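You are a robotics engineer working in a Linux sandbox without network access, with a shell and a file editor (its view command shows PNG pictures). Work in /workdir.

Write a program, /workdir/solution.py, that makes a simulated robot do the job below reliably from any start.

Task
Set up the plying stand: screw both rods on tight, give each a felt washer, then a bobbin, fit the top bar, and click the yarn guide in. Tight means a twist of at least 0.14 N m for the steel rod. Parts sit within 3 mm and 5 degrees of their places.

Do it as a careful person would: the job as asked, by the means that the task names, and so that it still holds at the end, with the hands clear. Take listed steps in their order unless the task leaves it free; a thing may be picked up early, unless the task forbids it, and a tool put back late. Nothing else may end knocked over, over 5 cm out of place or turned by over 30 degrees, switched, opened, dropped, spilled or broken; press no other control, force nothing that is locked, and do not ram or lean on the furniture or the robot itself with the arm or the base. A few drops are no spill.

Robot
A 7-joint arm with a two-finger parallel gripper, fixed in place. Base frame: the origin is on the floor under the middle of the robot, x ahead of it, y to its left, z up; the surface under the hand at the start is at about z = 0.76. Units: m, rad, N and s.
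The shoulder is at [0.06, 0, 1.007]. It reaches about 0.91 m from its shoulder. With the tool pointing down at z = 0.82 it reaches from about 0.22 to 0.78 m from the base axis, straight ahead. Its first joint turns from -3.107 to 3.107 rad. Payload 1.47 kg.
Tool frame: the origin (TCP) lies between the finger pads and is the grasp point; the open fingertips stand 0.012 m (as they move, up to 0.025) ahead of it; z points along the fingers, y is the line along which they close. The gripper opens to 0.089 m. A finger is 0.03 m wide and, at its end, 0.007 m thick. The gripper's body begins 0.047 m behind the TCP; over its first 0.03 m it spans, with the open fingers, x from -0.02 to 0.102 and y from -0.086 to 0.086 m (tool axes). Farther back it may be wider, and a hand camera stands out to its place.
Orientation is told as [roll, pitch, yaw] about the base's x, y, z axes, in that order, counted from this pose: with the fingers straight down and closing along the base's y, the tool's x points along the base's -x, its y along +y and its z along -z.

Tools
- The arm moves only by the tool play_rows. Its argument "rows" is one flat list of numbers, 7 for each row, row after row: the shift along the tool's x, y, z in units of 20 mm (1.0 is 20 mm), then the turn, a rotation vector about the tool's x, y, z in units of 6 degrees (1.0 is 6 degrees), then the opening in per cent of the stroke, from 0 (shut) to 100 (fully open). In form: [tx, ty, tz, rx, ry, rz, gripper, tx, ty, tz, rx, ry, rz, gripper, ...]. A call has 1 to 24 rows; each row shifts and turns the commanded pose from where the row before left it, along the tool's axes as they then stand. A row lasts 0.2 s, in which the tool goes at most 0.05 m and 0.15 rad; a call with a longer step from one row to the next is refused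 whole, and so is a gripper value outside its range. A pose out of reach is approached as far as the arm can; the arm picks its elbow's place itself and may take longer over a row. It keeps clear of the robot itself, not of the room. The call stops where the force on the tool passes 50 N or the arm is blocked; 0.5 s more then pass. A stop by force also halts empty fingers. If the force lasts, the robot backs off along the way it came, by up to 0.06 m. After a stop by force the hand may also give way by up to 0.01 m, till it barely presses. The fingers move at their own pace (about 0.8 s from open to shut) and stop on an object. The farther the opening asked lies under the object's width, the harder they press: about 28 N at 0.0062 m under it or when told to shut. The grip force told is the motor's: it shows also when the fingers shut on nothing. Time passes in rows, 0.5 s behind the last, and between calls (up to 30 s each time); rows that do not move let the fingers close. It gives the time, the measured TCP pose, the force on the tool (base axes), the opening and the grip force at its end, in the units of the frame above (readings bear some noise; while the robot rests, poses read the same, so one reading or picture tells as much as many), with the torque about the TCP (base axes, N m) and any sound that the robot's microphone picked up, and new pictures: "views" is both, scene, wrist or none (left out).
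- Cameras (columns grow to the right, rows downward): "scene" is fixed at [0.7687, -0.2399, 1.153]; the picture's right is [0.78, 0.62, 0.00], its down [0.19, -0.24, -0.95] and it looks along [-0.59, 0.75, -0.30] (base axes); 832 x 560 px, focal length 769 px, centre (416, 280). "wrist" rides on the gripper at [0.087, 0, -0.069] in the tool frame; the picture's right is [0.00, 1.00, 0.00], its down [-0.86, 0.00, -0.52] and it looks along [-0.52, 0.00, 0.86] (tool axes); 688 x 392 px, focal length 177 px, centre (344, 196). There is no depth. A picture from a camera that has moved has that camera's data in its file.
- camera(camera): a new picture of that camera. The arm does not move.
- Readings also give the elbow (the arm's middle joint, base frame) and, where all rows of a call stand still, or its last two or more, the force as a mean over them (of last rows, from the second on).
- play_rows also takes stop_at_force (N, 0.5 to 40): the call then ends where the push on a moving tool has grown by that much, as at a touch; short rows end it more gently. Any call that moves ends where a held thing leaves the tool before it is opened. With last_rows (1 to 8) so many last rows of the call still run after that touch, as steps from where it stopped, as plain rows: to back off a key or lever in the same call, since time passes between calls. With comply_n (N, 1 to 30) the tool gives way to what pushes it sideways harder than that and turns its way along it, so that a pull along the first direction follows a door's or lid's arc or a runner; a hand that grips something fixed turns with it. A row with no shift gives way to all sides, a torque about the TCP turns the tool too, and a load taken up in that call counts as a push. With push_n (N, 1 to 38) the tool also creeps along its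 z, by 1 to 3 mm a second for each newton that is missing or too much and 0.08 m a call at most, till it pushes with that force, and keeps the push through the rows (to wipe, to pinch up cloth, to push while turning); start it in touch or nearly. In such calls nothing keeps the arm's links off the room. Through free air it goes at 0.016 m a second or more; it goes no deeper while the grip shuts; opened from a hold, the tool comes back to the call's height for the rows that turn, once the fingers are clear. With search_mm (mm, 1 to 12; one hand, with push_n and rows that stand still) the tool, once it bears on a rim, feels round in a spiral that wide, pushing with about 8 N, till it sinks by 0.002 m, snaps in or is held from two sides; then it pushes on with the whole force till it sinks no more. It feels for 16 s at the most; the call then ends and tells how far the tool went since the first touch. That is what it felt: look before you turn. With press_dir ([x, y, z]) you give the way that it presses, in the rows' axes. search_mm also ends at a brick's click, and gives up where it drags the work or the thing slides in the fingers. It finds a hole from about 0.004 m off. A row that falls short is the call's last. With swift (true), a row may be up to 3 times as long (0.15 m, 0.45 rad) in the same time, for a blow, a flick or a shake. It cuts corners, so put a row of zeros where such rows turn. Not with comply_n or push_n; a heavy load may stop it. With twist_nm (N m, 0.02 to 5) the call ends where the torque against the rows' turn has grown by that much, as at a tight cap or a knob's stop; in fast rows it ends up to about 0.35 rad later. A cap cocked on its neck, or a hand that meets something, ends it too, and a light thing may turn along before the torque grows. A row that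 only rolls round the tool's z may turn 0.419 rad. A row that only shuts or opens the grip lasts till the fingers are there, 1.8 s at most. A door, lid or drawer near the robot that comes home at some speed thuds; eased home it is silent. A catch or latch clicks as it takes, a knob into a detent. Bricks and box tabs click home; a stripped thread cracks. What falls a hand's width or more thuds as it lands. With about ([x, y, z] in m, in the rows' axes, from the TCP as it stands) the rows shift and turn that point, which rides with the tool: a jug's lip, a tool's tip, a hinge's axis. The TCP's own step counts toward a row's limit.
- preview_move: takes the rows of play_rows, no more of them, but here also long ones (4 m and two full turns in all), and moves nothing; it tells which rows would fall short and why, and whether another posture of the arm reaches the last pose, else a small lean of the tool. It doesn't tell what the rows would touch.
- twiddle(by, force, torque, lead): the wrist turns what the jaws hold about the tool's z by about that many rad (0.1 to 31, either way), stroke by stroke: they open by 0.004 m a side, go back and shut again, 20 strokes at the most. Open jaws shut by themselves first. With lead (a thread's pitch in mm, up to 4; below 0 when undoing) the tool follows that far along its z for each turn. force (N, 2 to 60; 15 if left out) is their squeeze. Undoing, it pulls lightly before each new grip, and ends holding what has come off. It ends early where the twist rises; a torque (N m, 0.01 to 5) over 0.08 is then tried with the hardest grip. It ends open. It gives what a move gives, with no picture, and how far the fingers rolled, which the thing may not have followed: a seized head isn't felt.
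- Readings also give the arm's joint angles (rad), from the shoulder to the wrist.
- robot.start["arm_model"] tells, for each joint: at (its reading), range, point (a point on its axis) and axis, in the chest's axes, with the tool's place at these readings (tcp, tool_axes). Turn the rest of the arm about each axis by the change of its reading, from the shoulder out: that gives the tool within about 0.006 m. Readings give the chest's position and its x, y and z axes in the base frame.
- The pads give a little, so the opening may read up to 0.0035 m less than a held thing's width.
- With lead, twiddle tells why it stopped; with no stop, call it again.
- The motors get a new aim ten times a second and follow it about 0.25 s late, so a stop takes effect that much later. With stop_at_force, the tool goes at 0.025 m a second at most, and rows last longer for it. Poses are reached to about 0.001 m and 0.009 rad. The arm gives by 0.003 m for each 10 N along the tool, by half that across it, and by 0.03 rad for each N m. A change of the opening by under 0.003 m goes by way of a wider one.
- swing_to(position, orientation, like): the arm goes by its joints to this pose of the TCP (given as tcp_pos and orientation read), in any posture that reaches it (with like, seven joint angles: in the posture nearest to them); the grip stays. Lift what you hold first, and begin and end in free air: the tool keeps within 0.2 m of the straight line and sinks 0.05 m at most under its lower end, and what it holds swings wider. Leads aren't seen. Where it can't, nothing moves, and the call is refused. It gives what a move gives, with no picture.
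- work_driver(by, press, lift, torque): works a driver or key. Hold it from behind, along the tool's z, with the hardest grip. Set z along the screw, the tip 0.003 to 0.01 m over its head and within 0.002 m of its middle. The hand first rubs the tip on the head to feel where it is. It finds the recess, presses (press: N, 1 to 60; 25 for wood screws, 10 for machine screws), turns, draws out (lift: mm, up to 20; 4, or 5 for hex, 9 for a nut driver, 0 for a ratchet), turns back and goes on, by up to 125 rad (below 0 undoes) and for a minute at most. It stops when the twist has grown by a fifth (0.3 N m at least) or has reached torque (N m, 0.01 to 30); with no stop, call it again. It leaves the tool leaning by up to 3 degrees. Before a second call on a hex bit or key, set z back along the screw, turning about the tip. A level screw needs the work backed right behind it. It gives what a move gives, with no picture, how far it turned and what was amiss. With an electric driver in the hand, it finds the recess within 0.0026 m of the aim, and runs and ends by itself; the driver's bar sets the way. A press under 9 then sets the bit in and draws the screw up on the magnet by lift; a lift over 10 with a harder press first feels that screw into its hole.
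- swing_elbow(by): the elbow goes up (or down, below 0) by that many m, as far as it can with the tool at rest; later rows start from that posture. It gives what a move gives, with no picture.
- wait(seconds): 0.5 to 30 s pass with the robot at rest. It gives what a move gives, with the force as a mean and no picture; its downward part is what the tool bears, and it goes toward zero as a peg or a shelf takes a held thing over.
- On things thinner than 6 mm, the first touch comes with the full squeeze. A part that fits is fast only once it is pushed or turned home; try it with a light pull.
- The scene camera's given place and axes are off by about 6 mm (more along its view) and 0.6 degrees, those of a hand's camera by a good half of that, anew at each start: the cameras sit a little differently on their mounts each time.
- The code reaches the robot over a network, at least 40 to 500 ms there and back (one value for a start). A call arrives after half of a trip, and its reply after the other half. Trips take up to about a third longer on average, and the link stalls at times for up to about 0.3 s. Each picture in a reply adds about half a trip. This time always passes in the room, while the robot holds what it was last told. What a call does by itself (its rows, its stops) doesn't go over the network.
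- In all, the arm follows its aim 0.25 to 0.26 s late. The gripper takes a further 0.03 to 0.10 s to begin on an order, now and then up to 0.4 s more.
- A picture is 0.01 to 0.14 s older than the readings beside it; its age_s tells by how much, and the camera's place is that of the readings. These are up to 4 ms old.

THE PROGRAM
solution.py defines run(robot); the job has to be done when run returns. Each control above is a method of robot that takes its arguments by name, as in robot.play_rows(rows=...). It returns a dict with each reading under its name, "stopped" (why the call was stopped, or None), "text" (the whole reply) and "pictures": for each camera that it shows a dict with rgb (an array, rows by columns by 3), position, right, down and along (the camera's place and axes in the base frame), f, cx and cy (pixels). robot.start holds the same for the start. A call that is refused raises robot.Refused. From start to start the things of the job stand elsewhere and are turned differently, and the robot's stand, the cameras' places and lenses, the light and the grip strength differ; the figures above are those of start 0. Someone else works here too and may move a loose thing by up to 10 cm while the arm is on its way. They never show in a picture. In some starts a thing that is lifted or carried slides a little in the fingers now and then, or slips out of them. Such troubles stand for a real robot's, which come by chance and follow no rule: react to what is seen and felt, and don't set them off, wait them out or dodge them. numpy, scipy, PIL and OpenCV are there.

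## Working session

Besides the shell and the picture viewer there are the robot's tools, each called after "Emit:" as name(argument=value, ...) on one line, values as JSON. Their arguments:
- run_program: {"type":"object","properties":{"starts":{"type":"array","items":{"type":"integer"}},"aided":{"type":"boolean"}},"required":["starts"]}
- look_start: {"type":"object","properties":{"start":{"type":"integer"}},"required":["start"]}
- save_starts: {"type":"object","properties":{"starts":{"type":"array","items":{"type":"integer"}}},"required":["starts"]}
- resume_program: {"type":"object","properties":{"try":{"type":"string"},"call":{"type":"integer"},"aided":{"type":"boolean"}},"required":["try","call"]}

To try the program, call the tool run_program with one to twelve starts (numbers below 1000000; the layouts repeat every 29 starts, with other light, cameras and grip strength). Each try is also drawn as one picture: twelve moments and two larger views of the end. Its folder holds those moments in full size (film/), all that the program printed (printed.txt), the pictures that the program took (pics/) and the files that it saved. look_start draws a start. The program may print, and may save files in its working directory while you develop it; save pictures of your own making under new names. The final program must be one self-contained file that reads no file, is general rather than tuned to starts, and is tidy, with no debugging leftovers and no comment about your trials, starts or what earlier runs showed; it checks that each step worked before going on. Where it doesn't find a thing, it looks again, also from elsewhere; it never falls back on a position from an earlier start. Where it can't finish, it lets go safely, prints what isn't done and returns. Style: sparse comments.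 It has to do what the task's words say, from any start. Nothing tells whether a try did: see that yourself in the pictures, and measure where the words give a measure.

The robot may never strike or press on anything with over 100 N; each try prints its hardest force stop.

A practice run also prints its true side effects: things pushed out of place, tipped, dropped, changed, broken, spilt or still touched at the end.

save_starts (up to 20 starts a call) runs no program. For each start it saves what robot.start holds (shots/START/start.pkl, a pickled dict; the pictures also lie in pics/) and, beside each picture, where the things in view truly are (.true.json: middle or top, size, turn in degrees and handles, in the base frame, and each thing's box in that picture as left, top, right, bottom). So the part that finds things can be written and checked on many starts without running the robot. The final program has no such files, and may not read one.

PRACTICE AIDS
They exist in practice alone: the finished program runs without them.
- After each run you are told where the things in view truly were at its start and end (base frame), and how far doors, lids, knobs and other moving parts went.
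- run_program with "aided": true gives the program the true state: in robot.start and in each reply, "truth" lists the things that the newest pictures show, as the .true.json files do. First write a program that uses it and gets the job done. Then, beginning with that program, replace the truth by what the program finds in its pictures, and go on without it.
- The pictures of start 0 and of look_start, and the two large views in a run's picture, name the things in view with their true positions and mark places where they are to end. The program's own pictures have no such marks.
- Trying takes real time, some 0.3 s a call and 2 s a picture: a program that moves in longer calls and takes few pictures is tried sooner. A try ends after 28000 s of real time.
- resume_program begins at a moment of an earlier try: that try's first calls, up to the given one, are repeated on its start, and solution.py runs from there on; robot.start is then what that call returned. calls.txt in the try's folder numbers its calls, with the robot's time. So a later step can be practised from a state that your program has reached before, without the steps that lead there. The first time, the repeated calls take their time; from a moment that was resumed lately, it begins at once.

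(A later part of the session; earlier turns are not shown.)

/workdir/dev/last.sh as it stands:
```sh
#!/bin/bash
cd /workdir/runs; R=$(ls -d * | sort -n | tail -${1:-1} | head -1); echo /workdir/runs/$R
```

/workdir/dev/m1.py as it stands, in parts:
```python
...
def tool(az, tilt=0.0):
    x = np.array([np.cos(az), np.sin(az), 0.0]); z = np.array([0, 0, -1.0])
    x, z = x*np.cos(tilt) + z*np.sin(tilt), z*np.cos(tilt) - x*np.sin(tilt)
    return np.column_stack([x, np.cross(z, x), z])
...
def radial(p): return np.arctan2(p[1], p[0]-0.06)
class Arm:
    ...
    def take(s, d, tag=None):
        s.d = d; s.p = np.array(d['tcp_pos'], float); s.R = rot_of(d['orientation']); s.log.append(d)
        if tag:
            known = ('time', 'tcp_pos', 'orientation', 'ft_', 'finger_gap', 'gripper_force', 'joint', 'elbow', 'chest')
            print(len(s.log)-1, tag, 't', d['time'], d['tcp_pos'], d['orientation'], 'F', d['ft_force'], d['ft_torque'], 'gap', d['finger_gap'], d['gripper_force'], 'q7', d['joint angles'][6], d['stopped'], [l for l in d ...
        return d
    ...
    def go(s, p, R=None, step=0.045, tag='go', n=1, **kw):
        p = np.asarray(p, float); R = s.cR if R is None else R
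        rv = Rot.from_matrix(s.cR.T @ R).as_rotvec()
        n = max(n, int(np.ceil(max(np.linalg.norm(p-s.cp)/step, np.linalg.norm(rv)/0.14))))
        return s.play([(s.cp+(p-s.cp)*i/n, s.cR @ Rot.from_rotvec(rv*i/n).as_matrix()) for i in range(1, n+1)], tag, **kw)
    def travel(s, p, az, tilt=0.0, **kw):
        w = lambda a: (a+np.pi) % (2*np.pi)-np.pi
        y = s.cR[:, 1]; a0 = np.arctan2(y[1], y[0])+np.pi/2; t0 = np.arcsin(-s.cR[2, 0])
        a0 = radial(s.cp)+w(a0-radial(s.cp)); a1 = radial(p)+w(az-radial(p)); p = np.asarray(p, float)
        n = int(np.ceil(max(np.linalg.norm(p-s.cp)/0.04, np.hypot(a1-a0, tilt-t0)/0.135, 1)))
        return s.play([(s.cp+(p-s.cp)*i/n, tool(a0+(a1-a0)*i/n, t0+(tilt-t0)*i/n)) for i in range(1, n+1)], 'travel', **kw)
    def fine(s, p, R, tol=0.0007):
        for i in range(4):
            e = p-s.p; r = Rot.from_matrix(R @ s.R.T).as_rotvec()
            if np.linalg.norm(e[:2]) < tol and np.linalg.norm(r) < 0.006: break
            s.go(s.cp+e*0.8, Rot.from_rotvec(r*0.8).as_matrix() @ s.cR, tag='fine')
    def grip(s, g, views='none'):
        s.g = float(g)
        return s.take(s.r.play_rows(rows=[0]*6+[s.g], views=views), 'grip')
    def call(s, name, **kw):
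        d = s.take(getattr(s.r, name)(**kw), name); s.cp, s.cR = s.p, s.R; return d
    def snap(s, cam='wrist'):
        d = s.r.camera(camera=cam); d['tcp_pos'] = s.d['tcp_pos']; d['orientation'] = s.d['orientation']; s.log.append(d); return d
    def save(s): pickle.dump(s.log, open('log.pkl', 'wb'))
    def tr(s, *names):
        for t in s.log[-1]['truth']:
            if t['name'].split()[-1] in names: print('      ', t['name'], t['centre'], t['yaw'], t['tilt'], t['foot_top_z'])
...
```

View /workdir/v/a.png

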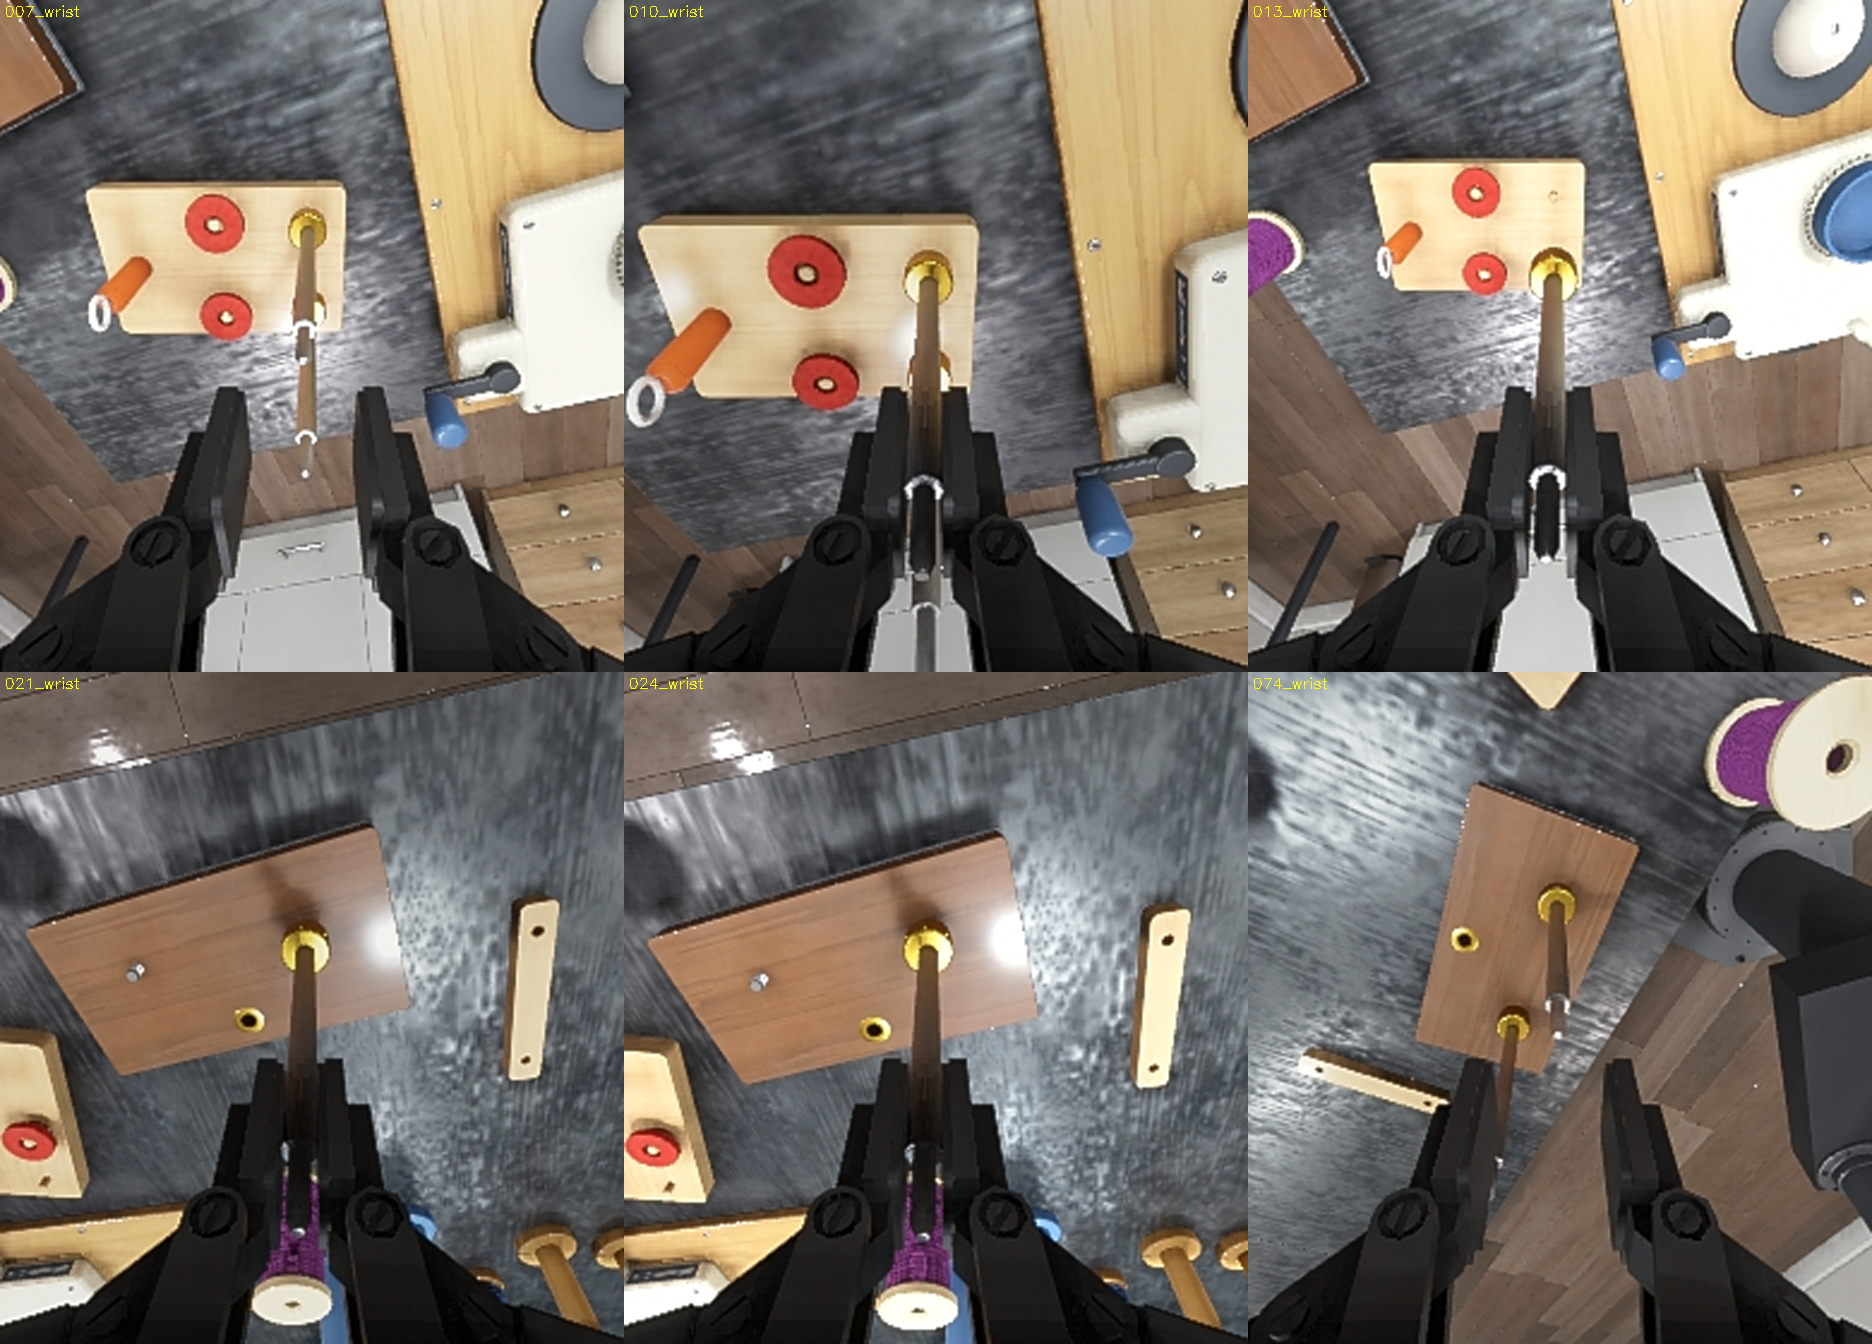

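```bash
cd /workdir; cat > dev/e4.py <<'E'
def run(robot):
    a = Arm(robot)
    try:
        S = [np.array([0.3370, 0.3838, 0]), np.array([0.2603, 0.4477, 0])]
        stud = S[0]; az = radial(stud)+2.6; a.g = 35
        a.travel(stud+UP*1.0, az); a.go(stud+UP*0.925); a.fine(stud+UP*0.925, tool(az))
        a.call('twiddle', by=25, force=25, torque=0.2, lead=1.25); a.snap('scene'); a.tr('rod', 'base')
        a.grip(0)
        for i in range(5):
            a.take(robot.play_rows(rows=[0, 0, 0, 0, 0, 0.3, 0]+[0]*14), 'roll')
        a.snap('scene'); a.tr('rod', 'base')
        a.grip(35); a.cp, a.cR = a.p, a.R
        a.go(stud+UP*1.0)
        stud = S[1]; az = radial(stud)+2.6; z = 0.927
        a.travel(stud+UP*1.0, az); a.go(stud+UP*z); a.fine(stud+UP*z, tool(az))
        for k in range(6):
            a.grip(0)
            d = a.take(robot.play_rows(rows=[0, 0, 0.0026, 0, 0, 2.5, 0]*20, twist_nm=0.08, views='scene'), 'roll'); a.tr('rod', 'base')
            if d['stopped']: break
            a.grip(22)
            d = a.take(robot.play_rows(rows=[0, 0, 0, 0, 0, -50/13, 22]*13), 'back')
        for i in range(8):
            a.take(robot.play_rows(rows=[0, 0, 0, 0, 0, 0.4, 0]+[0]*14), 'roll')
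        a.snap('scene'); a.tr('rod', 'base')
        a.grip(35); a.cp, a.cR = a.p, a.R
        a.go(stud+UP*1.0, views='both')
    finally:
        a.save()
E
cat dev/m1.py dev/e4.py > solution.py
```

```text
(no output)
```

Emit:
resume_program(try="runs/006_start0", call=65, aided=true)

```text
start 0: the program ran to its end; ended at 435 s after 41 calls; force stops 0; side effects: none; picture: runs/007_start0/film.png
truly, at the start (base frame, m): plying stand base middle [0.309, 0.428, 0.779], turned 140.0 degrees; felt washer middle [0.522, 0.374, 0.789], turned -62.0 degrees; plying bobbin middle [0.373, 0.239, 0.81], turned -178.0 degrees; felt washer middle [0.554, 0.313, 0.789], turned -62.0 degrees; plying bobbin middle [0.486, 0.592, 0.81], turned -112.0 degrees; top bar middle [0.225, 0.605, 0.767], turned -135.0 degrees; steel rod middle [0.577, 0.398, 0.856], turned -62.0 degrees; steel rod middle [0.605, 0.345, 0.856], turned -62.0 degrees; yarn guide middle [0.485, 0.315, 0.81], turned -62.0 degrees; parts board middle [0.538, 0.343, 0.775], turned -62.0 degrees
truly, at the end (base frame, m): plying stand base middle [0.308, 0.427, 0.779], turned 141.0 degrees; felt washer middle [0.522, 0.374, 0.789], turned -62.0 degrees; plying bobbin middle [0.373, 0.239, 0.81], turned -178.0 degrees; felt washer middle [0.554, 0.313, 0.789], turned -62.0 degrees; plying bobbin middle [0.486, 0.592, 0.81], turned -112.0 degrees; top bar middle [0.225, 0.605, 0.767], turned -135.0 degrees; steel rod middle [0.259, 0.446, 0.867], turned -85.0 degrees; steel rod middle [0.337, 0.383, 0.867], turned -66.0 degrees; yarn guide middle [0.485, 0.315, 0.81], turned -62.0 degrees; parts board middle [0.538, 0.343, 0.775], turned -62.0 degrees; ball winder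 core middle [0.473, 0.714, 0.807], turned -45.0 degrees; ball winder core middle [0.572, 0.7, 0.807], turned -45.0 degrees
truly, parts that move: ball winder crank turns from 0 (shut) to 360 (open) degrees: 0 at the start, 0 to 0 on the way, 0 at the end; ball winder chuck turns from 0 (shut) to 360 (open) degrees: 0 at the start, 0 to 0 on the way, 0 at the end; ball winder guide arm turns from 0 (shut) to 75 (open) degrees: 0 at the start, 0 to 0 on the way, 0 at the end
0.9231] [0.002, 0.002, 0.611] F [0.0, 3.2, 0.1] [0.03, 0.0, -0.07] gap 0.0103 28.1 q7 -2.527 None ['mean force: [-0.89, 2.21, -0.13]']
30 roll t 420.4 [0.2591, 0.4466, 0.9221] [0.004, 0.0, 1.995] F [0.1, -0.2, 0.2] [0.0, -0.01, -0.04] gap 0.0103 28.3 q7 2.334 stopped in row 20: the torque grew by the amount asked; the commanded pose is now the measured one ['stopped in row 20: the torque grew by the amount asked; the commanded pose is now the measured one']
       plying stand base [0.308, 0.427, 0.779] 141.0 0 [0.76, 0.798]
       steel rod [0.259, 0.446, 0.867] -84.0 0 [0.789, 0.945]
       steel rod [0.337, 0.383, 0.867] -66.0 0 [0.789, 0.945]
31 roll t 422.0 [0.259, 0.4465, 0.9221] [0.001, 0.0, 1.965] F [-0.6, -0.2, 0.4] [0.01, 0.0, 0.09] gap 0.0103 28.4 q7 2.363 None ['mean force: [-0.22, -0.25, 0.05]']
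32 roll t 423.4 [0.2591, 0.4464, 0.9221] [0.002, 0.0, 1.923] F [-1.1, 0.7, 1.1] [0.0, 0.01, 0.07] gap 0.0103 27.8 q7 2.403 None ['mean force: [0.16, -0.67, -0.03]']
33 roll t 424.9 [0.2591, 0.4462, 0.9221] [0.002, 0.0, 1.882] F [-0.1, -0.2, 0.3] [-0.01, -0.02, 0.09] gap 0.0103 28.3 q7 2.445 None ['mean force: [-0.21, -0.94, -0.17]']
34 roll t 426.4 [0.2592, 0.4465, 0.9221] [0.002, 0.002, 1.84] F [-1.9, -2.4, 0.8] [-0.04, 0.01, 0.07] gap 0.0103 27.7 q7 2.489 None ['mean force: [-1.39, -2.06, 0.71]']
35 roll t 427.8 [0.2592, 0.4463, 0.9221] [0.002, 0.002, 1.794] F [-0.1, -0.7, 0.3] [-0.02, -0.02, 0.06] gap 0.0103 27.7 q7 2.534 None ['mean force: [-0.32, -0.67, -0.38]']
36 roll t 429.2 [0.2592, 0.4466, 0.9221] [0.004, 0.005, 1.754] F [-0.3, -4.8, 1.8] [-0.03, -0.02, 0.05] gap 0.0103 27.5 q7 2.578 None ['mean force: [-0.5, -3.54, 1.35]']
37 roll t 430.6 [0.2592, 0.4467, 0.9221] [0.005, 0.005, 1.707] F [-1.0, -3.6, 1.2] [-0.08, -0.08, 0.02] gap 0.0103 27.7 q7 2.62 None ['mean force: [-0.75, -3.86, 1.52]']
38 roll t 432.0 [0.2592, 0.4466, 0.9221] [0.004, 0.005, 1.67] F [-0.8, 0.1, -0.4] [-0.03, -0.07, 0.04] gap 0.0094 28.0 q7 2.658 None ['mean force: [0.18, -0.64, -0.21]']
       plying stand base [0.308, 0.427, 0.779] 141.0 0 [0.76, 0.798]
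       steel rod [0.259, 0.446, 0.867] -85.0 0 [0.789, 0.945]
       steel rod [0.337, 0.383, 0.867] -66.0 0 [0.789, 0.945]
40 grip t 433.7 [0.2592, 0.4466, 0.9222] [0.004, 0.005, 1.67] F [-0.4, -1.1, 0.1] [-0.01, 0.0, 0.0] gap 0.0314 0.1 q7 2.658 None ['mean force: [-0.31, -0.02, -0.25]']
41 go t 434.9 [0.2607, 0.4476, 0.9989] [0.004, 0.005, 1.67] F [0.5, -0.3, -0.2] [-0.02, -0.01, -0.03] gap 0.0314 0.1 q7 2.637 None []
```

```bash
cd /workdir; R=$(dev/last.sh); echo $R; cat $R/printed.txt | cut -c1-520
```

```text
/workdir/runs/007_start0
1 travel t 317.6 [0.3375, 0.3841, 1.0014] [0.003, 0.005, -0.382] F [-0.4, -0.1, 0.5] [-0.02, 0.02, 0.0] gap 0.0309 0.0 q7 -1.822 None []
2 travel t 319.7 [0.3375, 0.3857, 1.0012] [0.0, -0.002, 0.41] F [0.4, -1.0, 0.6] [-0.02, 0.01, -0.02] gap 0.0309 0.1 q7 -2.606 None []
3 go t 320.9 [0.3368, 0.386, 0.9268] [0.0, -0.002, 0.408] F [-0.8, 1.4, 0.2] [-0.03, -0.01, 0.02] gap 0.0309 0.1 q7 -2.573 None []
4 fine t 322.0 [0.338, 0.3833, 0.9243] [0.0, -0.002, 0.4] F [-0.1, 0.3, 0.3] [0.0, 0.0, 0.02] gap 0.0309 0.1 q7 -2.569 None []
5 fine t 323.1 [0.3369, 0.3842, 0.9255] [0.0, -0.002, 0.409] F [0.9, -0.3, 0.1] [-0.03, 0.0, 0.0] gap 0.0309 0.1 q7 -2.576 None []
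6 twiddle t 364.3 [0.3366, 0.3825, 0.9232] [0.0, -0.004, 1.45] F [0.5, 0.0, 0.5] [0.0, 0.0, 0.04] gap 0.0172 0.2 q7 2.651 it turns too hard, or the strokes slip, at about 0.13 N m ['mean force: [0.27, -0.17, -0.01]', 'fingers rolled: 10.821', 'strokes: 5', 'stopped: it turns too hard, or the strokes slip, at about 0.13 N m']
       plying stand base [0.308, 0.427, 0.779] 141.0 0 [0.76, 0.798]
       steel rod [0.259, 0.446, 0.87] 39.0 0 [0.792, 0.948]
       steel rod [0.337, 0.383, 0.867] -66.0 0 [0.789, 0.945]
8 grip t 366.2 [0.3366, 0.3825, 0.9232] [0.0, -0.004, 1.45] F [0.3, -0.3, 0.5] [-0.02, 0.0, -0.01] gap 0.0099 27.8 q7 2.651 None ['mean force: [-0.18, -0.06, 0.13]']
9 roll t 367.6 [0.3366, 0.3826, 0.9232] [0.0, -0.003, 1.422] F [-1.0, 0.9, 0.1] [0.04, 0.0, 0.08] gap 0.0099 28.1 q7 2.679 None ['mean force: [0.08, 0.25, 0.31]']
10 roll t 369.0 [0.3365, 0.3825, 0.9231] [0.0, -0.003, 1.386] F [0.1, -0.1, 0.6] [-0.03, -0.01, 0.09] gap 0.0099 27.7 q7 2.717 None ['mean force: [-0.12, -0.47, 0.14]']
11 roll t 370.4 [0.3366, 0.3826, 0.9231] [0.0, -0.003, 1.356] F [0.6, -0.7, -1.0] [0.02, 0.06, 0.07] gap 0.0099 28.1 q7 2.745 None ['mean force: [-0.26, 0.21, 0.19]']
12 roll t 371.8 [0.3365, 0.3826, 0.9231] [0.0, -0.004, 1.328] F [-0.5, 0.4, 1.2] [0.02, 0.02, 0.03] gap 0.0099 28.2 q7 2.775 None ['mean force: [0.02, -0.27, 0.2]']
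13 roll t 373.2 [0.3365, 0.3827, 0.9232] [0.0, -0.003, 1.293] F [0.1, -0.3, -1.7] [-0.01, 0.02, 0.11] gap 0.0099 27.7 q7 2.81 None ['mean force: [-0.11, 0.03, -0.27]']
       plying stand base [0.308, 0.427, 0.779] 141.0 0 [0.76, 0.798]
       steel rod [0.259, 0.446, 0.87] 39.0 0 [0.792, 0.948]
       steel rod [0.337, 0.383, 0.867] -66.0 0 [0.789, 0.945]
15 grip t 374.9 [0.3365, 0.3827, 0.9231] [0.0, -0.003, 1.293] F [0.7, 0.1, -0.6] [0.0, 0.0, 0.01] gap 0.031 0.1 q7 2.81 None ['mean force: [0.32, 0.15, 0.18]']
16 go t 376.1 [0.3358, 0.3831, 1.0002] [0.0, -0.005, 1.293] F [-0.2, -0.6, 0.4] [-0.07, -0.03, 0.02] gap 0.031 0.1 q7 2.791 None []
17 travel t 381.8 [0.293, 0.4208, 1.0004] [-0.003, -0.005, -1.789] F [-0.2, -0.8, -0.3] [0.03, 0.02, 0.02] gap 0.031 0.0 q7 -0.281 None []
18 travel t 386.2 [0.2606, 0.4475, 1.0003] [0.0, -0.002, 0.613] F [-1.0, 0.0, 0.1] [0.01, -0.01, 0.0] gap 0.031 0.0 q7 -2.581 None []
19 go t 387.4 [0.2571, 0.4485, 0.9267] [0.0, -0.002, 0.609] F [0.3, -0.8, 0.0] [0.01, -0.02, 0.02] gap 0.031 0.1 q7 -2.538 None []
20 fine t 388.4 [0.2602, 0.4474, 0.9264] [0.0, -0.002, 0.609] F [-0.6, -0.6, -0.1] [-0.02, -0.02, 0.02] gap 0.031 0.1 q7 -2.545 None []
21 grip t 389.9 [0.2608, 0.4471, 0.9264] [0.0, -0.002, 0.609] F [0.7, 0.6, -0.9] [0.03, 0.02, -0.04] gap 0.0101 28.1 q7 -2.546 None ['mean force: [-0.16, 0.34, -0.03]']
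22 roll t 395.5 [0.2589, 0.4479, 0.9253] [0.007, -0.002, 1.66] F [-4.8, 1.1, -0.6] [0.04, 0.01, 0.01] gap 0.0101 27.8 q7 2.655 None []
       plying stand base [0.308, 0.427, 0.779] 141.0 0 [0.76, 0.798]
       steel rod [0.259, 0.446, 0.869] 99.0 0 [0.791, 0.947]
       steel rod [0.337, 0.383, 0.867] -66.0 0 [0.789, 0.945]
23 grip t 397.2 [0.2589, 0.448, 0.9254] [0.005, -0.002, 1.658] F [-0.8, 0.3, 0.2] [-0.01, 0.01, -0.02] gap 0.0189 0.0 q7 2.658 None ['mean force: [-0.1, 0.18, -0.33]']
24 back t 400.7 [0.2629, 0.4465, 0.9248] [0.001, 0.0, 0.609] F [0.4, 0.2, -0.5] [-0.01, -0.01, 0.01] gap 0.0189 0.0 q7 -2.541 None []
25 grip t 402.1 [0.2619, 0.4476, 0.9249] [0.003, 0.0, 0.607] F [-0.6, 2.0, -0.3] [0.05, 0.02, 0.02] gap 0.0101 28.2 q7 -2.538 None ['mean force: [-0.43, 1.91, -0.08]']
26 roll t 407.7 [0.259, 0.4491, 0.9238] [0.005, -0.004, 1.66] F [-4.1, 4.9, 0.0] [0.16, 0.09, -0.01] gap 0.0098 28.3 q7 2.662 None []
       plying stand base [0.308, 0.427, 0.779] 141.0 0 [0.76, 0.798]
       steel rod [0.259, 0.446, 0.868] 163.0 0 [0.79, 0.946]
       steel rod [0.337, 0.383, 0.867] -66.0 0 [0.789, 0.945]
27 grip t 409.5 [0.2589, 0.4492, 0.9238] [0.003, -0.004, 1.658] F [0.6, 0.8, 0.8] [0.01, -0.01, -0.01] gap 0.0193 0.1 q7 2.665 None ['mean force: [-0.29, -0.17, 0.13]']
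28 back t 412.9 [0.2627, 0.4459, 0.9233] [0.0, 0.002, 0.613] F [-0.2, -0.3, 0.0] [0.01, -0.02, 0.04] gap 0.0193 0.1 q7 -2.532 None []
29 grip t 414.4 [0.2616, 0.4476, 0.9231] [0.002, 0.002, 0.611] F [0.0, 3.2, 0.1] [0.03, 0.0, -0.07] gap 0.0103 28.1 q7 -2.527 None ['mean force: [-0.89, 2.21, -0.13]']
30 roll t 420.4 [0.2591, 0.4466, 0.9221] [0.004, 0.0, 1.995] F [0.1, -0.2, 0.2] [0.0, -0.01, -0.04] gap 0.0103 28.3 q7 2.334 stopped in row 20: the torque grew by the amount asked; the commanded pose is now the measured one ['stopped in row 20: the torque grew by the amount asked; the commanded pose is now the measured one']
       plying stand base [0.308, 0.427, 0.779] 141.0 0 [0.76, 0.798]
       steel rod [0.259, 0.446, 0.867] -84.0 0 [0.789, 0.945]
       steel rod [0.337, 0.383, 0.867] -66.0 0 [0.789, 0.945]
31 roll t 422.0 [0.259, 0.4465, 0.9221] [0.001, 0.0, 1.965] F [-0.6, -0.2, 0.4] [0.01, 0.0, 0.09] gap 0.0103 28.4 q7 2.363 None ['mean force: [-0.22, -0.25, 0.05]']
32 roll t 423.4 [0.2591, 0.4464, 0.9221] [0.002, 0.0, 1.923] F [-1.1, 0.7, 1.1] [0.0, 0.01, 0.07] gap 0.0103 27.8 q7 2.403 None ['mean force: [0.16, -0.67, -0.03]']
33 roll t 424.9 [0.2591, 0.4462, 0.9221] [0.002, 0.0, 1.882] F [-0.1, -0.2, 0.3] [-0.01, -0.02, 0.09] gap 0.0103 28.3 q7 2.445 None ['mean force: [-0.21, -0.94, -0.17]']
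34 roll t 426.4 [0.2592, 0.4465, 0.9221] [0.002, 0.002, 1.84] F [-1.9, -2.4, 0.8] [-0.04, 0.01, 0.07] gap 0.0103 27.7 q7 2.489 None ['mean force: [-1.39, -2.06, 0.71]']
35 roll t 427.8 [0.2592, 0.4463, 0.9221] [0.002, 0.002, 1.794] F [-0.1, -0.7, 0.3] [-0.02, -0.02, 0.06] gap 0.0103 27.7 q7 2.534 None ['mean force: [-0.32, -0.67, -0.38]']
36 roll t 429.2 [0.2592, 0.4466, 0.9221] [0.004, 0.005, 1.754] F [-0.3, -4.8, 1.8] [-0.03, -0.02, 0.05] gap 0.0103 27.5 q7 2.578 None ['mean force: [-0.5, -3.54, 1.35]']
37 roll t 430.6 [0.2592, 0.4467, 0.9221] [0.005, 0.005, 1.707] F [-1.0, -3.6, 1.2] [-0.08, -0.08, 0.02] gap 0.0103 27.7 q7 2.62 None ['mean force: [-0.75, -3.86, 1.52]']
38 roll t 432.0 [0.2592, 0.4466, 0.9221] [0.004, 0.005, 1.67] F [-0.8, 0.1, -0.4] [-0.03, -0.07, 0.04] gap 0.0094 28.0 q7 2.658 None ['mean force: [0.18, -0.64, -0.21]']
       plying stand base [0.308, 0.427, 0.779] 141.0 0 [0.76, 0.798]
       steel rod [0.259, 0.446, 0.867] -85.0 0 [0.789, 0.945]
       steel rod [0.337, 0.383, 0.867] -66.0 0 [0.789, 0.945]
40 grip t 433.7 [0.2592, 0.4466, 0.9222] [0.004, 0.005, 1.67] F [-0.4, -1.1, 0.1] [-0.01, 0.0, 0.0] gap 0.0314 0.1 q7 2.658 None ['mean force: [-0.31, -0.02, -0.25]']
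41 go t 434.9 [0.2607, 0.4476, 0.9989] [0.004, 0.005, 1.67] F [0.5, -0.3, -0.2] [-0.02, -0.01, -0.03] gap 0.0314 0.1 q7 2.637 None []
```

```bash
cd /workdir; tail -3 runs/007_start0/calls.txt; cat > dev/e5.py <<'E'
def run(robot):
    a = Arm(robot)
    try:
        S = [np.array([0.3367, 0.3826, 0]), np.array([0.2592, 0.4465, 0])]
        t = D(40); g = np.array([0.006, 0, 0.018])
        pose = lambda P, az: (P-tool(az, t) @ g, tool(az, t))
        def twist(P, n=1):
            v = []
            for i in range(n):
                d = a.d if i == 0 else a.take(robot.wait(seconds=0.5))
                v.append(d['ft_torque'][2]+np.cross(a.p-P, d['ft_force'])[2])
            return np.round(v, 3)
        for stud, az in zip(S, (D(-40+30), D(140+20))):
            P = stud+UP*0.802; a.g = 45
            p, R = pose(P, az)
            a.travel(np.r_[p[:2], 1.0], az, t)
            a.go(p+UP*0.02); a.go(p, step=0.005, stop_at_force=5); a.fine(p, R)
            a.grip(0, 'both'); a.tr('rod', 'base')
            for i in range(16):
                az -= D(2)
                p2, R2 = pose(P, az); p1, R1 = pose(P, az+D(2))
                a.go(a.cp+p2-p1, R2 @ R1.T @ a.cR, tag='turn')
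                tw = twist(P, 4); print('   twist', tw, tw.mean())
                if i % 2: a.snap('scene'); a.tr('rod', 'base')
                if tw.mean() > 0.4: break
            a.grip(45)
            a.go(np.r_[a.cp[:2], 1.0], views='both'); a.tr('rod', 'base')
    finally:
        a.save()
E
cat dev/m1.py dev/e5.py > solution.py
```

```text
104 432.3 s camera
105 433.7 s play_rows
106 434.9 s play_rows
```

Emit:
resume_program(try="runs/007_start0", call=106, aided=true)

```text
start 0: the program ran to its end; ended at 633 s after 159 calls; force stops 0; side effects: none; picture: runs/008_start0/film.png
truly, at the start (base frame, m): plying stand base middle [0.309, 0.428, 0.779], turned 140.0 degrees; felt washer middle [0.522, 0.374, 0.789], turned -62.0 degrees; plying bobbin middle [0.373, 0.239, 0.81], turned -178.0 degrees; felt washer middle [0.554, 0.313, 0.789], turned -62.0 degrees; plying bobbin middle [0.486, 0.592, 0.81], turned -112.0 degrees; top bar middle [0.225, 0.605, 0.767], turned -135.0 degrees; steel rod middle [0.577, 0.398, 0.856], turned -62.0 degrees; steel rod middle [0.605, 0.345, 0.856], turned -62.0 degrees; yarn guide middle [0.485, 0.315, 0.81], turned -62.0 degrees; parts board middle [0.538, 0.343, 0.775], turned -62.0 degrees
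truly, at the end (base frame, m): plying stand base middle [0.308, 0.427, 0.779], turned 141.0 degrees; felt washer middle [0.522, 0.374, 0.789], turned -62.0 degrees; plying bobbin middle [0.373, 0.239, 0.81], turned -178.0 degrees; felt washer middle [0.554, 0.313, 0.789], turned -62.0 degrees; plying bobbin middle [0.486, 0.592, 0.81], turned -112.0 degrees; top bar middle [0.225, 0.605, 0.767], turned -135.0 degrees; steel rod middle [0.259, 0.446, 0.867], turned -103.0 degrees; steel rod middle [0.337, 0.383, 0.867], turned -84.0 degrees; yarn guide middle [0.485, 0.315, 0.81], turned -62.0 degrees; parts board middle [0.538, 0.343, 0.775], turned -62.0 degrees; ball winder core middle [0.473, 0.714, 0.807], turned -45.0 degrees
truly, parts that move: ball winder crank turns from 0 (shut) to 360 (open) degrees: 0 at the start, 0 to 0 on the way, 0 at the end
 -3.9, 2.0] [-0.11, 0.05, 0.21] gap 0.0249 28.1 q7 -0.555 None []
   twist [0.231 0.178 0.129 0.086] 0.156
       plying stand base [0.308, 0.427, 0.779] 141.0 0 [0.76, 0.798]
       steel rod [0.259, 0.446, 0.867] -96.0 0 [0.789, 0.945]
       steel rod [0.337, 0.383, 0.867] -84.0 0 [0.789, 0.945]
131 turn t 597.6 [0.2541, 0.4507, 0.8192] [-0.003, -0.698, -0.728] F [0.4, -2.7, 0.4] [-0.09, -0.03, 0.19] gap 0.0249 27.8 q7 -0.541 None []
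   twist [0.202 0.199 0.161 0.181] 0.18575000000000003
135 turn t 602.7 [0.2542, 0.4509, 0.8192] [-0.005, -0.7, -0.758] F [1.2, -2.8, 0.2] [-0.02, -0.02, 0.16] gap 0.0249 28.2 q7 -0.529 None []
   twist [0.169 0.186 0.228 0.253] 0.209
       plying stand base [0.308, 0.427, 0.779] 141.0 0 [0.76, 0.798]
       steel rod [0.259, 0.446, 0.867] -99.0 0 [0.789, 0.945]
       steel rod [0.337, 0.383, 0.867] -84.0 0 [0.789, 0.945]
140 turn t 608.9 [0.2543, 0.4511, 0.8192] [-0.007, -0.7, -0.789] F [-0.3, 1.3, -2.1] [0.02, 0.0, 0.27] gap 0.0249 28.4 q7 -0.517 None []
   twist [0.265 0.168 0.236 0.156] 0.20625000000000002
144 turn t 613.8 [0.2546, 0.4511, 0.8193] [-0.002, -0.697, -0.831] F [-1.0, 1.2, -4.0] [0.06, 0.03, 0.25] gap 0.0249 28.6 q7 -0.497 None []
   twist [0.249 0.174 0.151 0.166] 0.185
       plying stand base [0.308, 0.427, 0.779] 141.0 0 [0.76, 0.798]
       steel rod [0.259, 0.446, 0.867] -101.0 0 [0.789, 0.945]
       steel rod [0.337, 0.383, 0.867] -84.0 0 [0.789, 0.945]
149 turn t 619.1 [0.2547, 0.4513, 0.8193] [-0.005, -0.696, -0.864] F [-0.3, -2.2, -1.4] [-0.01, 0.02, 0.25] gap 0.0249 27.7 q7 -0.482 None []
   twist [0.261 0.222 0.139 0.161] 0.19575
153 turn t 624.0 [0.2546, 0.4517, 0.8193] [-0.009, -0.698, -0.89] F [-0.1, -2.1, -0.5] [-0.08, 0.06, 0.22] gap 0.0249 28.1 q7 -0.471 None []
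   twist [0.23  0.167 0.192 0.159] 0.187
       plying stand base [0.308, 0.427, 0.779] 141.0 0 [0.76, 0.798]
       steel rod [0.259, 0.446, 0.867] -103.0 0 [0.789, 0.945]
       steel rod [0.337, 0.383, 0.867] -84.0 0 [0.789, 0.945]
158 grip t 630.8 [0.2544, 0.4522, 0.8198] [0.004, -0.698, -0.908] F [0.1, -0.2, -0.4] [0.02, 0.01, 0.01] gap 0.0404 0.1 q7 -0.459 None ['mean force: [0.14, -0.17, -0.48]']
159 go t 632.6 [0.2537, 0.4518, 0.999] [0.001, -0.695, -0.906] F [-0.2, 0.0, -0.3] [-0.04, 0.01, -0.03] gap 0.0404 0.0 q7 -0.672 None []
       plying stand base [0.308, 0.427, 0.779] 141.0 0 [0.76, 0.798]
       steel rod [0.259, 0.446, 0.867] -103.0 0 [0.789, 0.945]
       steel rod [0.337, 0.383, 0.867] -84.0 0 [0.789, 0.945]
```

```bash
cd /workdir; R=$(dev/last.sh); echo $R; cat $R/printed.txt | cut -c1-220
```

```text
/workdir/runs/008_start0
1 travel t 438.3 [0.3423, 0.3791, 1.0014] [-0.002, -0.7, 2.962] F [-0.4, -0.1, 0.5] [-0.02, 0.02, 0.0] gap 0.0399 0.0 q7 0.817 None []
2 go t 439.9 [0.3427, 0.3805, 0.8414] [0.0, -0.702, 2.962] F [-0.9, 0.6, -0.1] [0.0, -0.03, 0.04] gap 0.0399 0.1 q7 0.665 None []
3 go t 441.8 [0.3427, 0.3806, 0.8198] [0.0, -0.7, 2.96] F [1.2, -0.2, -0.3] [-0.01, 0.02, 0.02] gap 0.0399 0.1 q7 0.648 None []
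4 fine t 442.8 [0.3432, 0.3811, 0.8198] [0.0, -0.7, 2.969] F [0.3, 0.3, 0.1] [0.0, 0.02, -0.02] gap 0.0399 0.2 q7 0.646 None []
5 grip t 444.2 [0.3434, 0.3815, 0.82] [-0.002, -0.7, 2.969] F [-0.6, 2.0, -0.5] [0.0, -0.01, -0.05] gap 0.0248 27.9 q7 0.646 None ['mean force: [0.26, 1.04, 0.31]']
       plying stand base [0.308, 0.427, 0.779] 141.0 0 [0.76, 0.798]
       steel rod [0.259, 0.446, 0.867] -84.0 0 [0.789, 0.945]
       steel rod [0.337, 0.383, 0.867] -66.0 0 [0.789, 0.945]
6 turn t 445.7 [0.3434, 0.3813, 0.82] [0.0, -0.7, 2.944] F [0.9, 2.1, -0.6] [0.01, 0.0, 0.11] gap 0.0248 28.5 q7 0.654 None []
   twist [0.125 0.075 0.059 0.054] 0.07825
10 turn t 450.8 [0.3433, 0.3811, 0.82] [0.0, -0.7, 2.908] F [-0.2, 1.1, 0.0] [0.01, 0.02, 0.16] gap 0.0248 28.2 q7 0.668 None []
   twist [0.167 0.116 0.064 0.079] 0.10650000000000001
       plying stand base [0.308, 0.427, 0.779] 141.0 0 [0.76, 0.798]
       steel rod [0.259, 0.446, 0.867] -84.0 0 [0.789, 0.945]
       steel rod [0.337, 0.383, 0.867] -69.0 0 [0.789, 0.945]
15 turn t 456.2 [0.3433, 0.3808, 0.82] [-0.002, -0.7, 2.871] F [-0.2, 1.3, -0.6] [0.0, -0.03, 0.09] gap 0.0248 28.2 q7 0.681 None []
   twist [0.098 0.092 0.077 0.086] 0.08825
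19 turn t 461.1 [0.3432, 0.3806, 0.82] [-0.002, -0.7, 2.84] F [-0.9, -0.5, 2.2] [0.0, 0.04, 0.14] gap 0.0248 27.8 q7 0.691 None []
   twist [0.135 0.174 0.152 0.148] 0.15225
       plying stand base [0.308, 0.427, 0.779] 141.0 0 [0.76, 0.798]
       steel rod [0.259, 0.446, 0.867] -84.0 0 [0.789, 0.945]
       steel rod [0.337, 0.383, 0.867] -73.0 0 [0.789, 0.945]
24 turn t 466.5 [0.3433, 0.3805, 0.82] [-0.002, -0.7, 2.803] F [0.0, 0.0, 0.3] [-0.01, 0.0, 0.2] gap 0.0248 28.2 q7 0.703 None []
   twist [0.2   0.169 0.189 0.164] 0.18050000000000002
28 turn t 471.6 [0.3432, 0.3802, 0.8199] [-0.003, -0.702, 2.772] F [-0.3, 2.5, 0.1] [-0.02, 0.0, 0.23] gap 0.0248 27.7 q7 0.712 None []
   twist [0.246 0.193 0.179 0.207] 0.20625
       plying stand base [0.308, 0.427, 0.779] 141.0 0 [0.76, 0.798]
       steel rod [0.259, 0.446, 0.867] -84.0 0 [0.789, 0.945]
       steel rod [0.337, 0.383, 0.867] -77.0 0 [0.789, 0.945]
33 turn t 477.1 [0.3431, 0.38, 0.82] [-0.004, -0.698, 2.739] F [-0.3, 2.4, 0.3] [0.1, 0.01, 0.21] gap 0.0248 27.5 q7 0.726 None []
   twist [0.225 0.185 0.149 0.125] 0.171
37 turn t 482.2 [0.3432, 0.3799, 0.8199] [-0.005, -0.7, 2.705] F [-0.4, 3.2, 0.3] [0.0, 0.06, 0.19] gap 0.0248 27.2 q7 0.735 None []
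   twist [0.21  0.275 0.203 0.247] 0.23374999999999999
       plying stand base [0.308, 0.427, 0.779] 141.0 0 [0.76, 0.798]
       steel rod [0.259, 0.446, 0.867] -84.0 0 [0.789, 0.945]
       steel rod [0.337, 0.383, 0.867] -79.0 0 [0.789, 0.945]
42 turn t 487.6 [0.3432, 0.3796, 0.8198] [-0.007, -0.702, 2.672] F [-0.5, 2.8, 0.9] [0.07, 0.01, 0.24] gap 0.0248 28.0 q7 0.742 None []
   twist [0.257 0.235 0.224 0.164] 0.22
46 turn t 492.6 [0.343, 0.3794, 0.8198] [-0.007, -0.7, 2.637] F [0.1, 3.5, 0.4] [0.05, 0.04, 0.2] gap 0.0248 27.9 q7 0.754 None []
   twist [0.222 0.075 0.133 0.157] 0.14675
       plying stand base [0.308, 0.427, 0.779] 141.0 0 [0.76, 0.798]
       steel rod [0.259, 0.446, 0.867] -84.0 0 [0.789, 0.945]
       steel rod [0.337, 0.383, 0.867] -83.0 0 [0.789, 0.945]
51 turn t 498.0 [0.3428, 0.3788, 0.8198] [-0.004, -0.695, 2.597] F [-0.1, 0.4, 0.1] [0.09, 0.01, 0.23] gap 0.0248 28.0 q7 0.771 None []
   twist [0.232 0.218 0.2   0.189] 0.20975
55 turn t 502.9 [0.3425, 0.3787, 0.8198] [0.0, -0.696, 2.562] F [-0.4, 1.7, -1.2] [0.15, -0.05, 0.24] gap 0.0248 28.5 q7 0.782 None []
   twist [0.248 0.297 0.23  0.281] 0.264
       plying stand base [0.308, 0.427, 0.779] 141.0 0 [0.76, 0.798]
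       steel rod [0.259, 0.446, 0.867] -84.0 0 [0.789, 0.945]
       steel rod [0.337, 0.383, 0.867] -84.0 0 [0.789, 0.945]
60 turn t 508.3 [0.3427, 0.3783, 0.8198] [-0.004, -0.7, 2.529] F [0.3, 0.8, -0.3] [0.09, -0.03, 0.22] gap 0.0248 27.9 q7 0.787 None []
   twist [0.226 0.206 0.162 0.166] 0.19
64 turn t 513.3 [0.3422, 0.3784, 0.8198] [-0.005, -0.7, 2.496] F [0.0, -0.1, -0.8] [0.03, -0.04, 0.21] gap 0.0248 27.3 q7 0.796 None []
   twist [0.209 0.169 0.201 0.24 ] 0.20475
       plying stand base [0.308, 0.427, 0.779] 141.0 0 [0.76, 0.798]
       steel rod [0.259, 0.446, 0.867] -84.0 0 [0.789, 0.945]
       steel rod [0.337, 0.383, 0.867] -84.0 0 [0.789, 0.945]
69 turn t 518.8 [0.3418, 0.3783, 0.8197] [-0.007, -0.7, 2.458] F [0.8, 0.8, -0.5] [0.04, 0.0, 0.14] gap 0.0248 28.0 q7 0.806 None []
   twist [0.148 0.157 0.143 0.138] 0.1465
73 turn t 523.7 [0.3419, 0.378, 0.8197] [-0.002, -0.698, 2.417] F [0.4, 2.2, 0.3] [0.03, -0.02, 0.13] gap 0.0248 27.7 q7 0.822 None []
   twist [0.143 0.093 0.078 0.138] 0.113
       plying stand base [0.308, 0.427, 0.779] 141.0 0 [0.76, 0.798]
       steel rod [0.259, 0.446, 0.867] -84.0 0 [0.789, 0.945]
       steel rod [0.337, 0.383, 0.867] -84.0 0 [0.789, 0.945]
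78 grip t 529.3 [0.3426, 0.3777, 0.8205] [-0.002, -0.698, 2.417] F [0.8, -0.5, -0.3] [0.05, -0.01, 0.0] gap 0.0406 0.0 q7 0.822 None ['mean force: [-0.09, -0.08, -1.05]']
79 go t 531.2 [0.3403, 0.3771, 1.0004] [0.0, -0.696, 2.416] F [0.2, -0.2, -0.3] [0.01, 0.01, 0.04] gap 0.0406 0.1 q7 1.107 None []
       plying stand base [0.308, 0.427, 0.779] 141.0 0 [0.76, 0.798]
       steel rod [0.259, 0.446, 0.867] -84.0 0 [0.789, 0.945]
       steel rod [0.337, 0.383, 0.867] -84.0 0 [0.789, 0.945]
80 travel t 537.1 [0.2631, 0.4403, 1.0012] [-0.003, -0.698, -0.74] F [0.0, -0.4, 0.1] [0.02, 0.03, 0.01] gap 0.0406 0.0 q7 -0.794 None []
81 travel t 538.5 [0.2523, 0.4478, 1.0006] [-0.002, -0.696, -0.345] F [0.5, -0.4, -0.3] [0.0, -0.01, -0.01] gap 0.0406 0.1 q7 -1.052 None []
82 go t 540.3 [0.2503, 0.4473, 0.8406] [0.002, -0.697, -0.349] F [-1.0, 0.8, -0.5] [0.0, 0.0, -0.02] gap 0.0406 0.0 q7 -0.738 None []
83 go t 542.1 [0.2521, 0.4484, 0.8205] [0.002, -0.697, -0.349] F [0.1, -0.3, 0.1] [-0.02, -0.01, 0.01] gap 0.0406 0.2 q7 -0.703 None []
84 fine t 543.2 [0.2527, 0.4489, 0.8196] [0.002, -0.697, -0.349] F [0.2, 0.4, 0.3] [-0.02, -0.01, -0.01] gap 0.0406 0.0 q7 -0.702 None []
85 grip t 544.6 [0.2528, 0.4481, 0.8193] [0.0, -0.697, -0.349] F [-1.1, -2.8, 0.2] [-0.06, 0.01, -0.03] gap 0.0249 27.9 q7 -0.702 None ['mean force: [-0.67, -1.35, 0.18]']
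       plying stand base [0.308, 0.427, 0.779] 141.0 0 [0.76, 0.798]
       steel rod [0.259, 0.446, 0.867] -84.0 0 [0.789, 0.945]
       steel rod [0.337, 0.383, 0.867] -84.0 0 [0.789, 0.945]
86 turn t 545.9 [0.2528, 0.4483, 0.8193] [0.0, -0.696, -0.384] F [-0.1, -1.7, 0.9] [-0.06, 0.01, 0.11] gap 0.0249 28.0 q7 -0.688 None []
   twist [0.121 0.105 0.084 0.051] 0.09025
90 turn t 550.8 [0.2529, 0.4485, 0.8192] [0.0, -0.696, -0.414] F [-0.5, -0.6, 0.7] [-0.02, 0.01, 0.14] gap 0.0249 28.6 q7 -0.675 None []
   twist [0.145 0.113 0.106 0.124] 0.122
       plying stand base [0.308, 0.427, 0.779] 141.0 0 [0.76, 0.798]
       steel rod [0.259, 0.446, 0.867] -88.0 0 [0.789, 0.945]
       steel rod [0.337, 0.383, 0.867] -84.0 0 [0.789, 0.945]
95 turn t 556.2 [0.2528, 0.4489, 0.8192] [0.0, -0.697, -0.445] F [-0.1, -0.2, 0.3] [0.03, -0.03, 0.19] gap 0.0249 27.5 q7 -0.661 None []
   twist [0.192 0.154 0.142 0.104] 0.148
99 turn t 561.1 [0.2529, 0.4491, 0.8192] [0.0, -0.696, -0.484] F [0.0, -0.3, -0.5] [-0.02, 0.0, 0.15] gap 0.0249 28.0 q7 -0.646 None []
   twist [0.152 0.153 0.153 0.126] 0.146
       plying stand base [0.308, 0.427, 0.779] 141.0 0 [0.76, 0.798]
       steel rod [0.259, 0.446, 0.867] -92.0 0 [0.789, 0.945]
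       steel rod [0.337, 0.383, 0.867] -84.0 0 [0.789, 0.945]
104 turn t 566.6 [0.253, 0.4494, 0.8192] [0.0, -0.696, -0.52] F [0.4, -0.5, 0.3] [0.0, -0.05, 0.17] gap 0.0249 27.6 q7 -0.63 None []
   twist [0.172 0.168 0.168 0.161] 0.16725
108 turn t 571.7 [0.2536, 0.4493, 0.8192] [0.0, -0.696, -0.551] F [-0.7, -1.9, -0.1] [-0.08, -0.03, 0.16] gap 0.0249 27.7 q7 -0.618 None []
   twist [0.173 0.095 0.094 0.084] 0.1115
       plying stand base [0.308, 0.427, 0.779] 141.0 0 [0.76, 0.798]
       steel rod [0.259, 0.446, 0.867] -94.0 0 [0.789, 0.945]
       steel rod [0.337, 0.383, 0.867] -84.0 0 [0.789, 0.945]
113 turn t 577.1 [0.254, 0.4494, 0.8191] [-0.004, -0.696, -0.585] F [-0.9, -3.0, 1.4] [-0.07, 0.04, 0.09] gap 0.0249 28.0 q7 -0.606 None []
   twist [0.108 0.075 0.087 0.023] 0.07325000000000001
117 turn t 582.1 [0.2537, 0.4498, 0.8191] [-0.005, -0.698, -0.622] F [-1.0, -2.4, 0.1] [0.01, -0.01, 0.16] gap 0.0249 27.9 q7 -0.59 None []
   twist [0.176 0.14  0.14  0.097] 0.13825
       plying stand base [0.308, 0.427, 0.779] 141.0 0 [0.76, 0.798]
       steel rod [0.259, 0.446, 0.867] -95.0 0 [0.789, 0.945]
       steel rod [0.337, 0.383, 0.867] -84.0 0 [0.789, 0.945]
122 turn t 587.5 [0.254, 0.4503, 0.8192] [-0.009, -0.698, -0.653] F [-0.9, -2.3, 0.4] [-0.03, 0.03, 0.19] gap 0.0249 28.2 q7 -0.578 None []
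   twist [0.205 0.148 0.181 0.118] 0.163
126 turn t 592.3 [0.2539, 0.4505, 0.8191] [-0.002, -0.703, -0.693] F [0.0, -3.9, 2.0] [-0.11, 0.05, 0.21] gap 0.0249 28.1 q7 -0.555 None []
   twist [0.231 0.178 0.129 0.086] 0.156
       plying stand base [0.308, 0.427, 0.779] 141.0 0 [0.76, 0.798]
       steel rod [0.259, 0.446, 0.867] -96.0 0 [0.789, 0.945]
       steel rod [0.337, 0.383, 0.867] -84.0 0 [0.789, 0.945]
131 turn t 597.6 [0.2541, 0.4507, 0.8192] [-0.003, -0.698, -0.728] F [0.4, -2.7, 0.4] [-0.09, -0.03, 0.19] gap 0.0249 27.8 q7 -0.541 None []
   twist [0.202 0.199 0.161 0.181] 0.18575000000000003
135 turn t 602.7 [0.2542, 0.4509, 0.8192] [-0.005, -0.7, -0.758] F [1.2, -2.8, 0.2] [-0.02, -0.02, 0.16] gap 0.0249 28.2 q7 -0.529 None []
   twist [0.169 0.186 0.228 0.253] 0.209
       plying stand base [0.308, 0.427, 0.779] 141.0 0 [0.76, 0.798]
       steel rod [0.259, 0.446, 0.867] -99.0 0 [0.789, 0.945]
       steel rod [0.337, 0.383, 0.867] -84.0 0 [0.789, 0.945]
140 turn t 608.9 [0.2543, 0.4511, 0.8192] [-0.007, -0.7, -0.789] F [-0.3, 1.3, -2.1] [0.02, 0.0, 0.27] gap 0.0249 28.4 q7 -0.517 None []
   twist [0.265 0.168 0.236 0.156] 0.20625000000000002
144 turn t 613.8 [0.2546, 0.4511, 0.8193] [-0.002, -0.697, -0.831] F [-1.0, 1.2, -4.0] [0.06, 0.03, 0.25] gap 0.0249 28.6 q7 -0.497 None []
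   twist [0.249 0.174 0.151 0.166] 0.185
       plying stand base [0.308, 0.427, 0.779] 141.0 0 [0.76, 0.798]
       steel rod [0.259, 0.446, 0.867] -101.0 0 [0.789, 0.945]
       steel rod [0.337, 0.383, 0.867] -84.0 0 [0.789, 0.945]
149 turn t 619.1 [0.2547, 0.4513, 0.8193] [-0.005, -0.696, -0.864] F [-0.3, -2.2, -1.4] [-0.01, 0.02, 0.25] gap 0.0249 27.7 q7 -0.482 None []
   twist [0.261 0.222 0.139 0.161] 0.19575
153 turn t 624.0 [0.2546, 0.4517, 0.8193] [-0.009, -0.698, -0.89] F [-0.1, -2.1, -0.5] [-0.08, 0.06, 0.22] gap 0.0249 28.1 q7 -0.471 None []
   twist [0.23  0.167 0.192 0.159] 0.187
       plying stand base [0.308, 0.427, 0.779] 141.0 0 [0.76, 0.798]
       steel rod [0.259, 0.446, 0.867] -103.0 0 [0.789, 0.945]
       steel rod [0.337, 0.383, 0.867] -84.0 0 [0.789, 0.945]
158 grip t 630.8 [0.2544, 0.4522, 0.8198] [0.004, -0.698, -0.908] F [0.1, -0.2, -0.4] [0.02, 0.01, 0.01] gap 0.0404 0.1 q7 -0.459 None ['mean force: [0.14, -0.17, -0.48]']
159 go t 632.6 [0.2537, 0.4518, 0.999] [0.001, -0.695, -0.906] F [-0.2, 0.0, -0.3] [-0.04, 0.01, -0.03] gap 0.0404 0.0 q7 -0.672 None []
       plying stand base [0.308, 0.427, 0.779] 141.0 0 [0.76, 0.798]
       steel rod [0.259, 0.446, 0.867] -103.0 0 [0.789, 0.945]
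       steel rod [0.337, 0.383, 0.867] -84.0 0 [0.789, 0.945]
```

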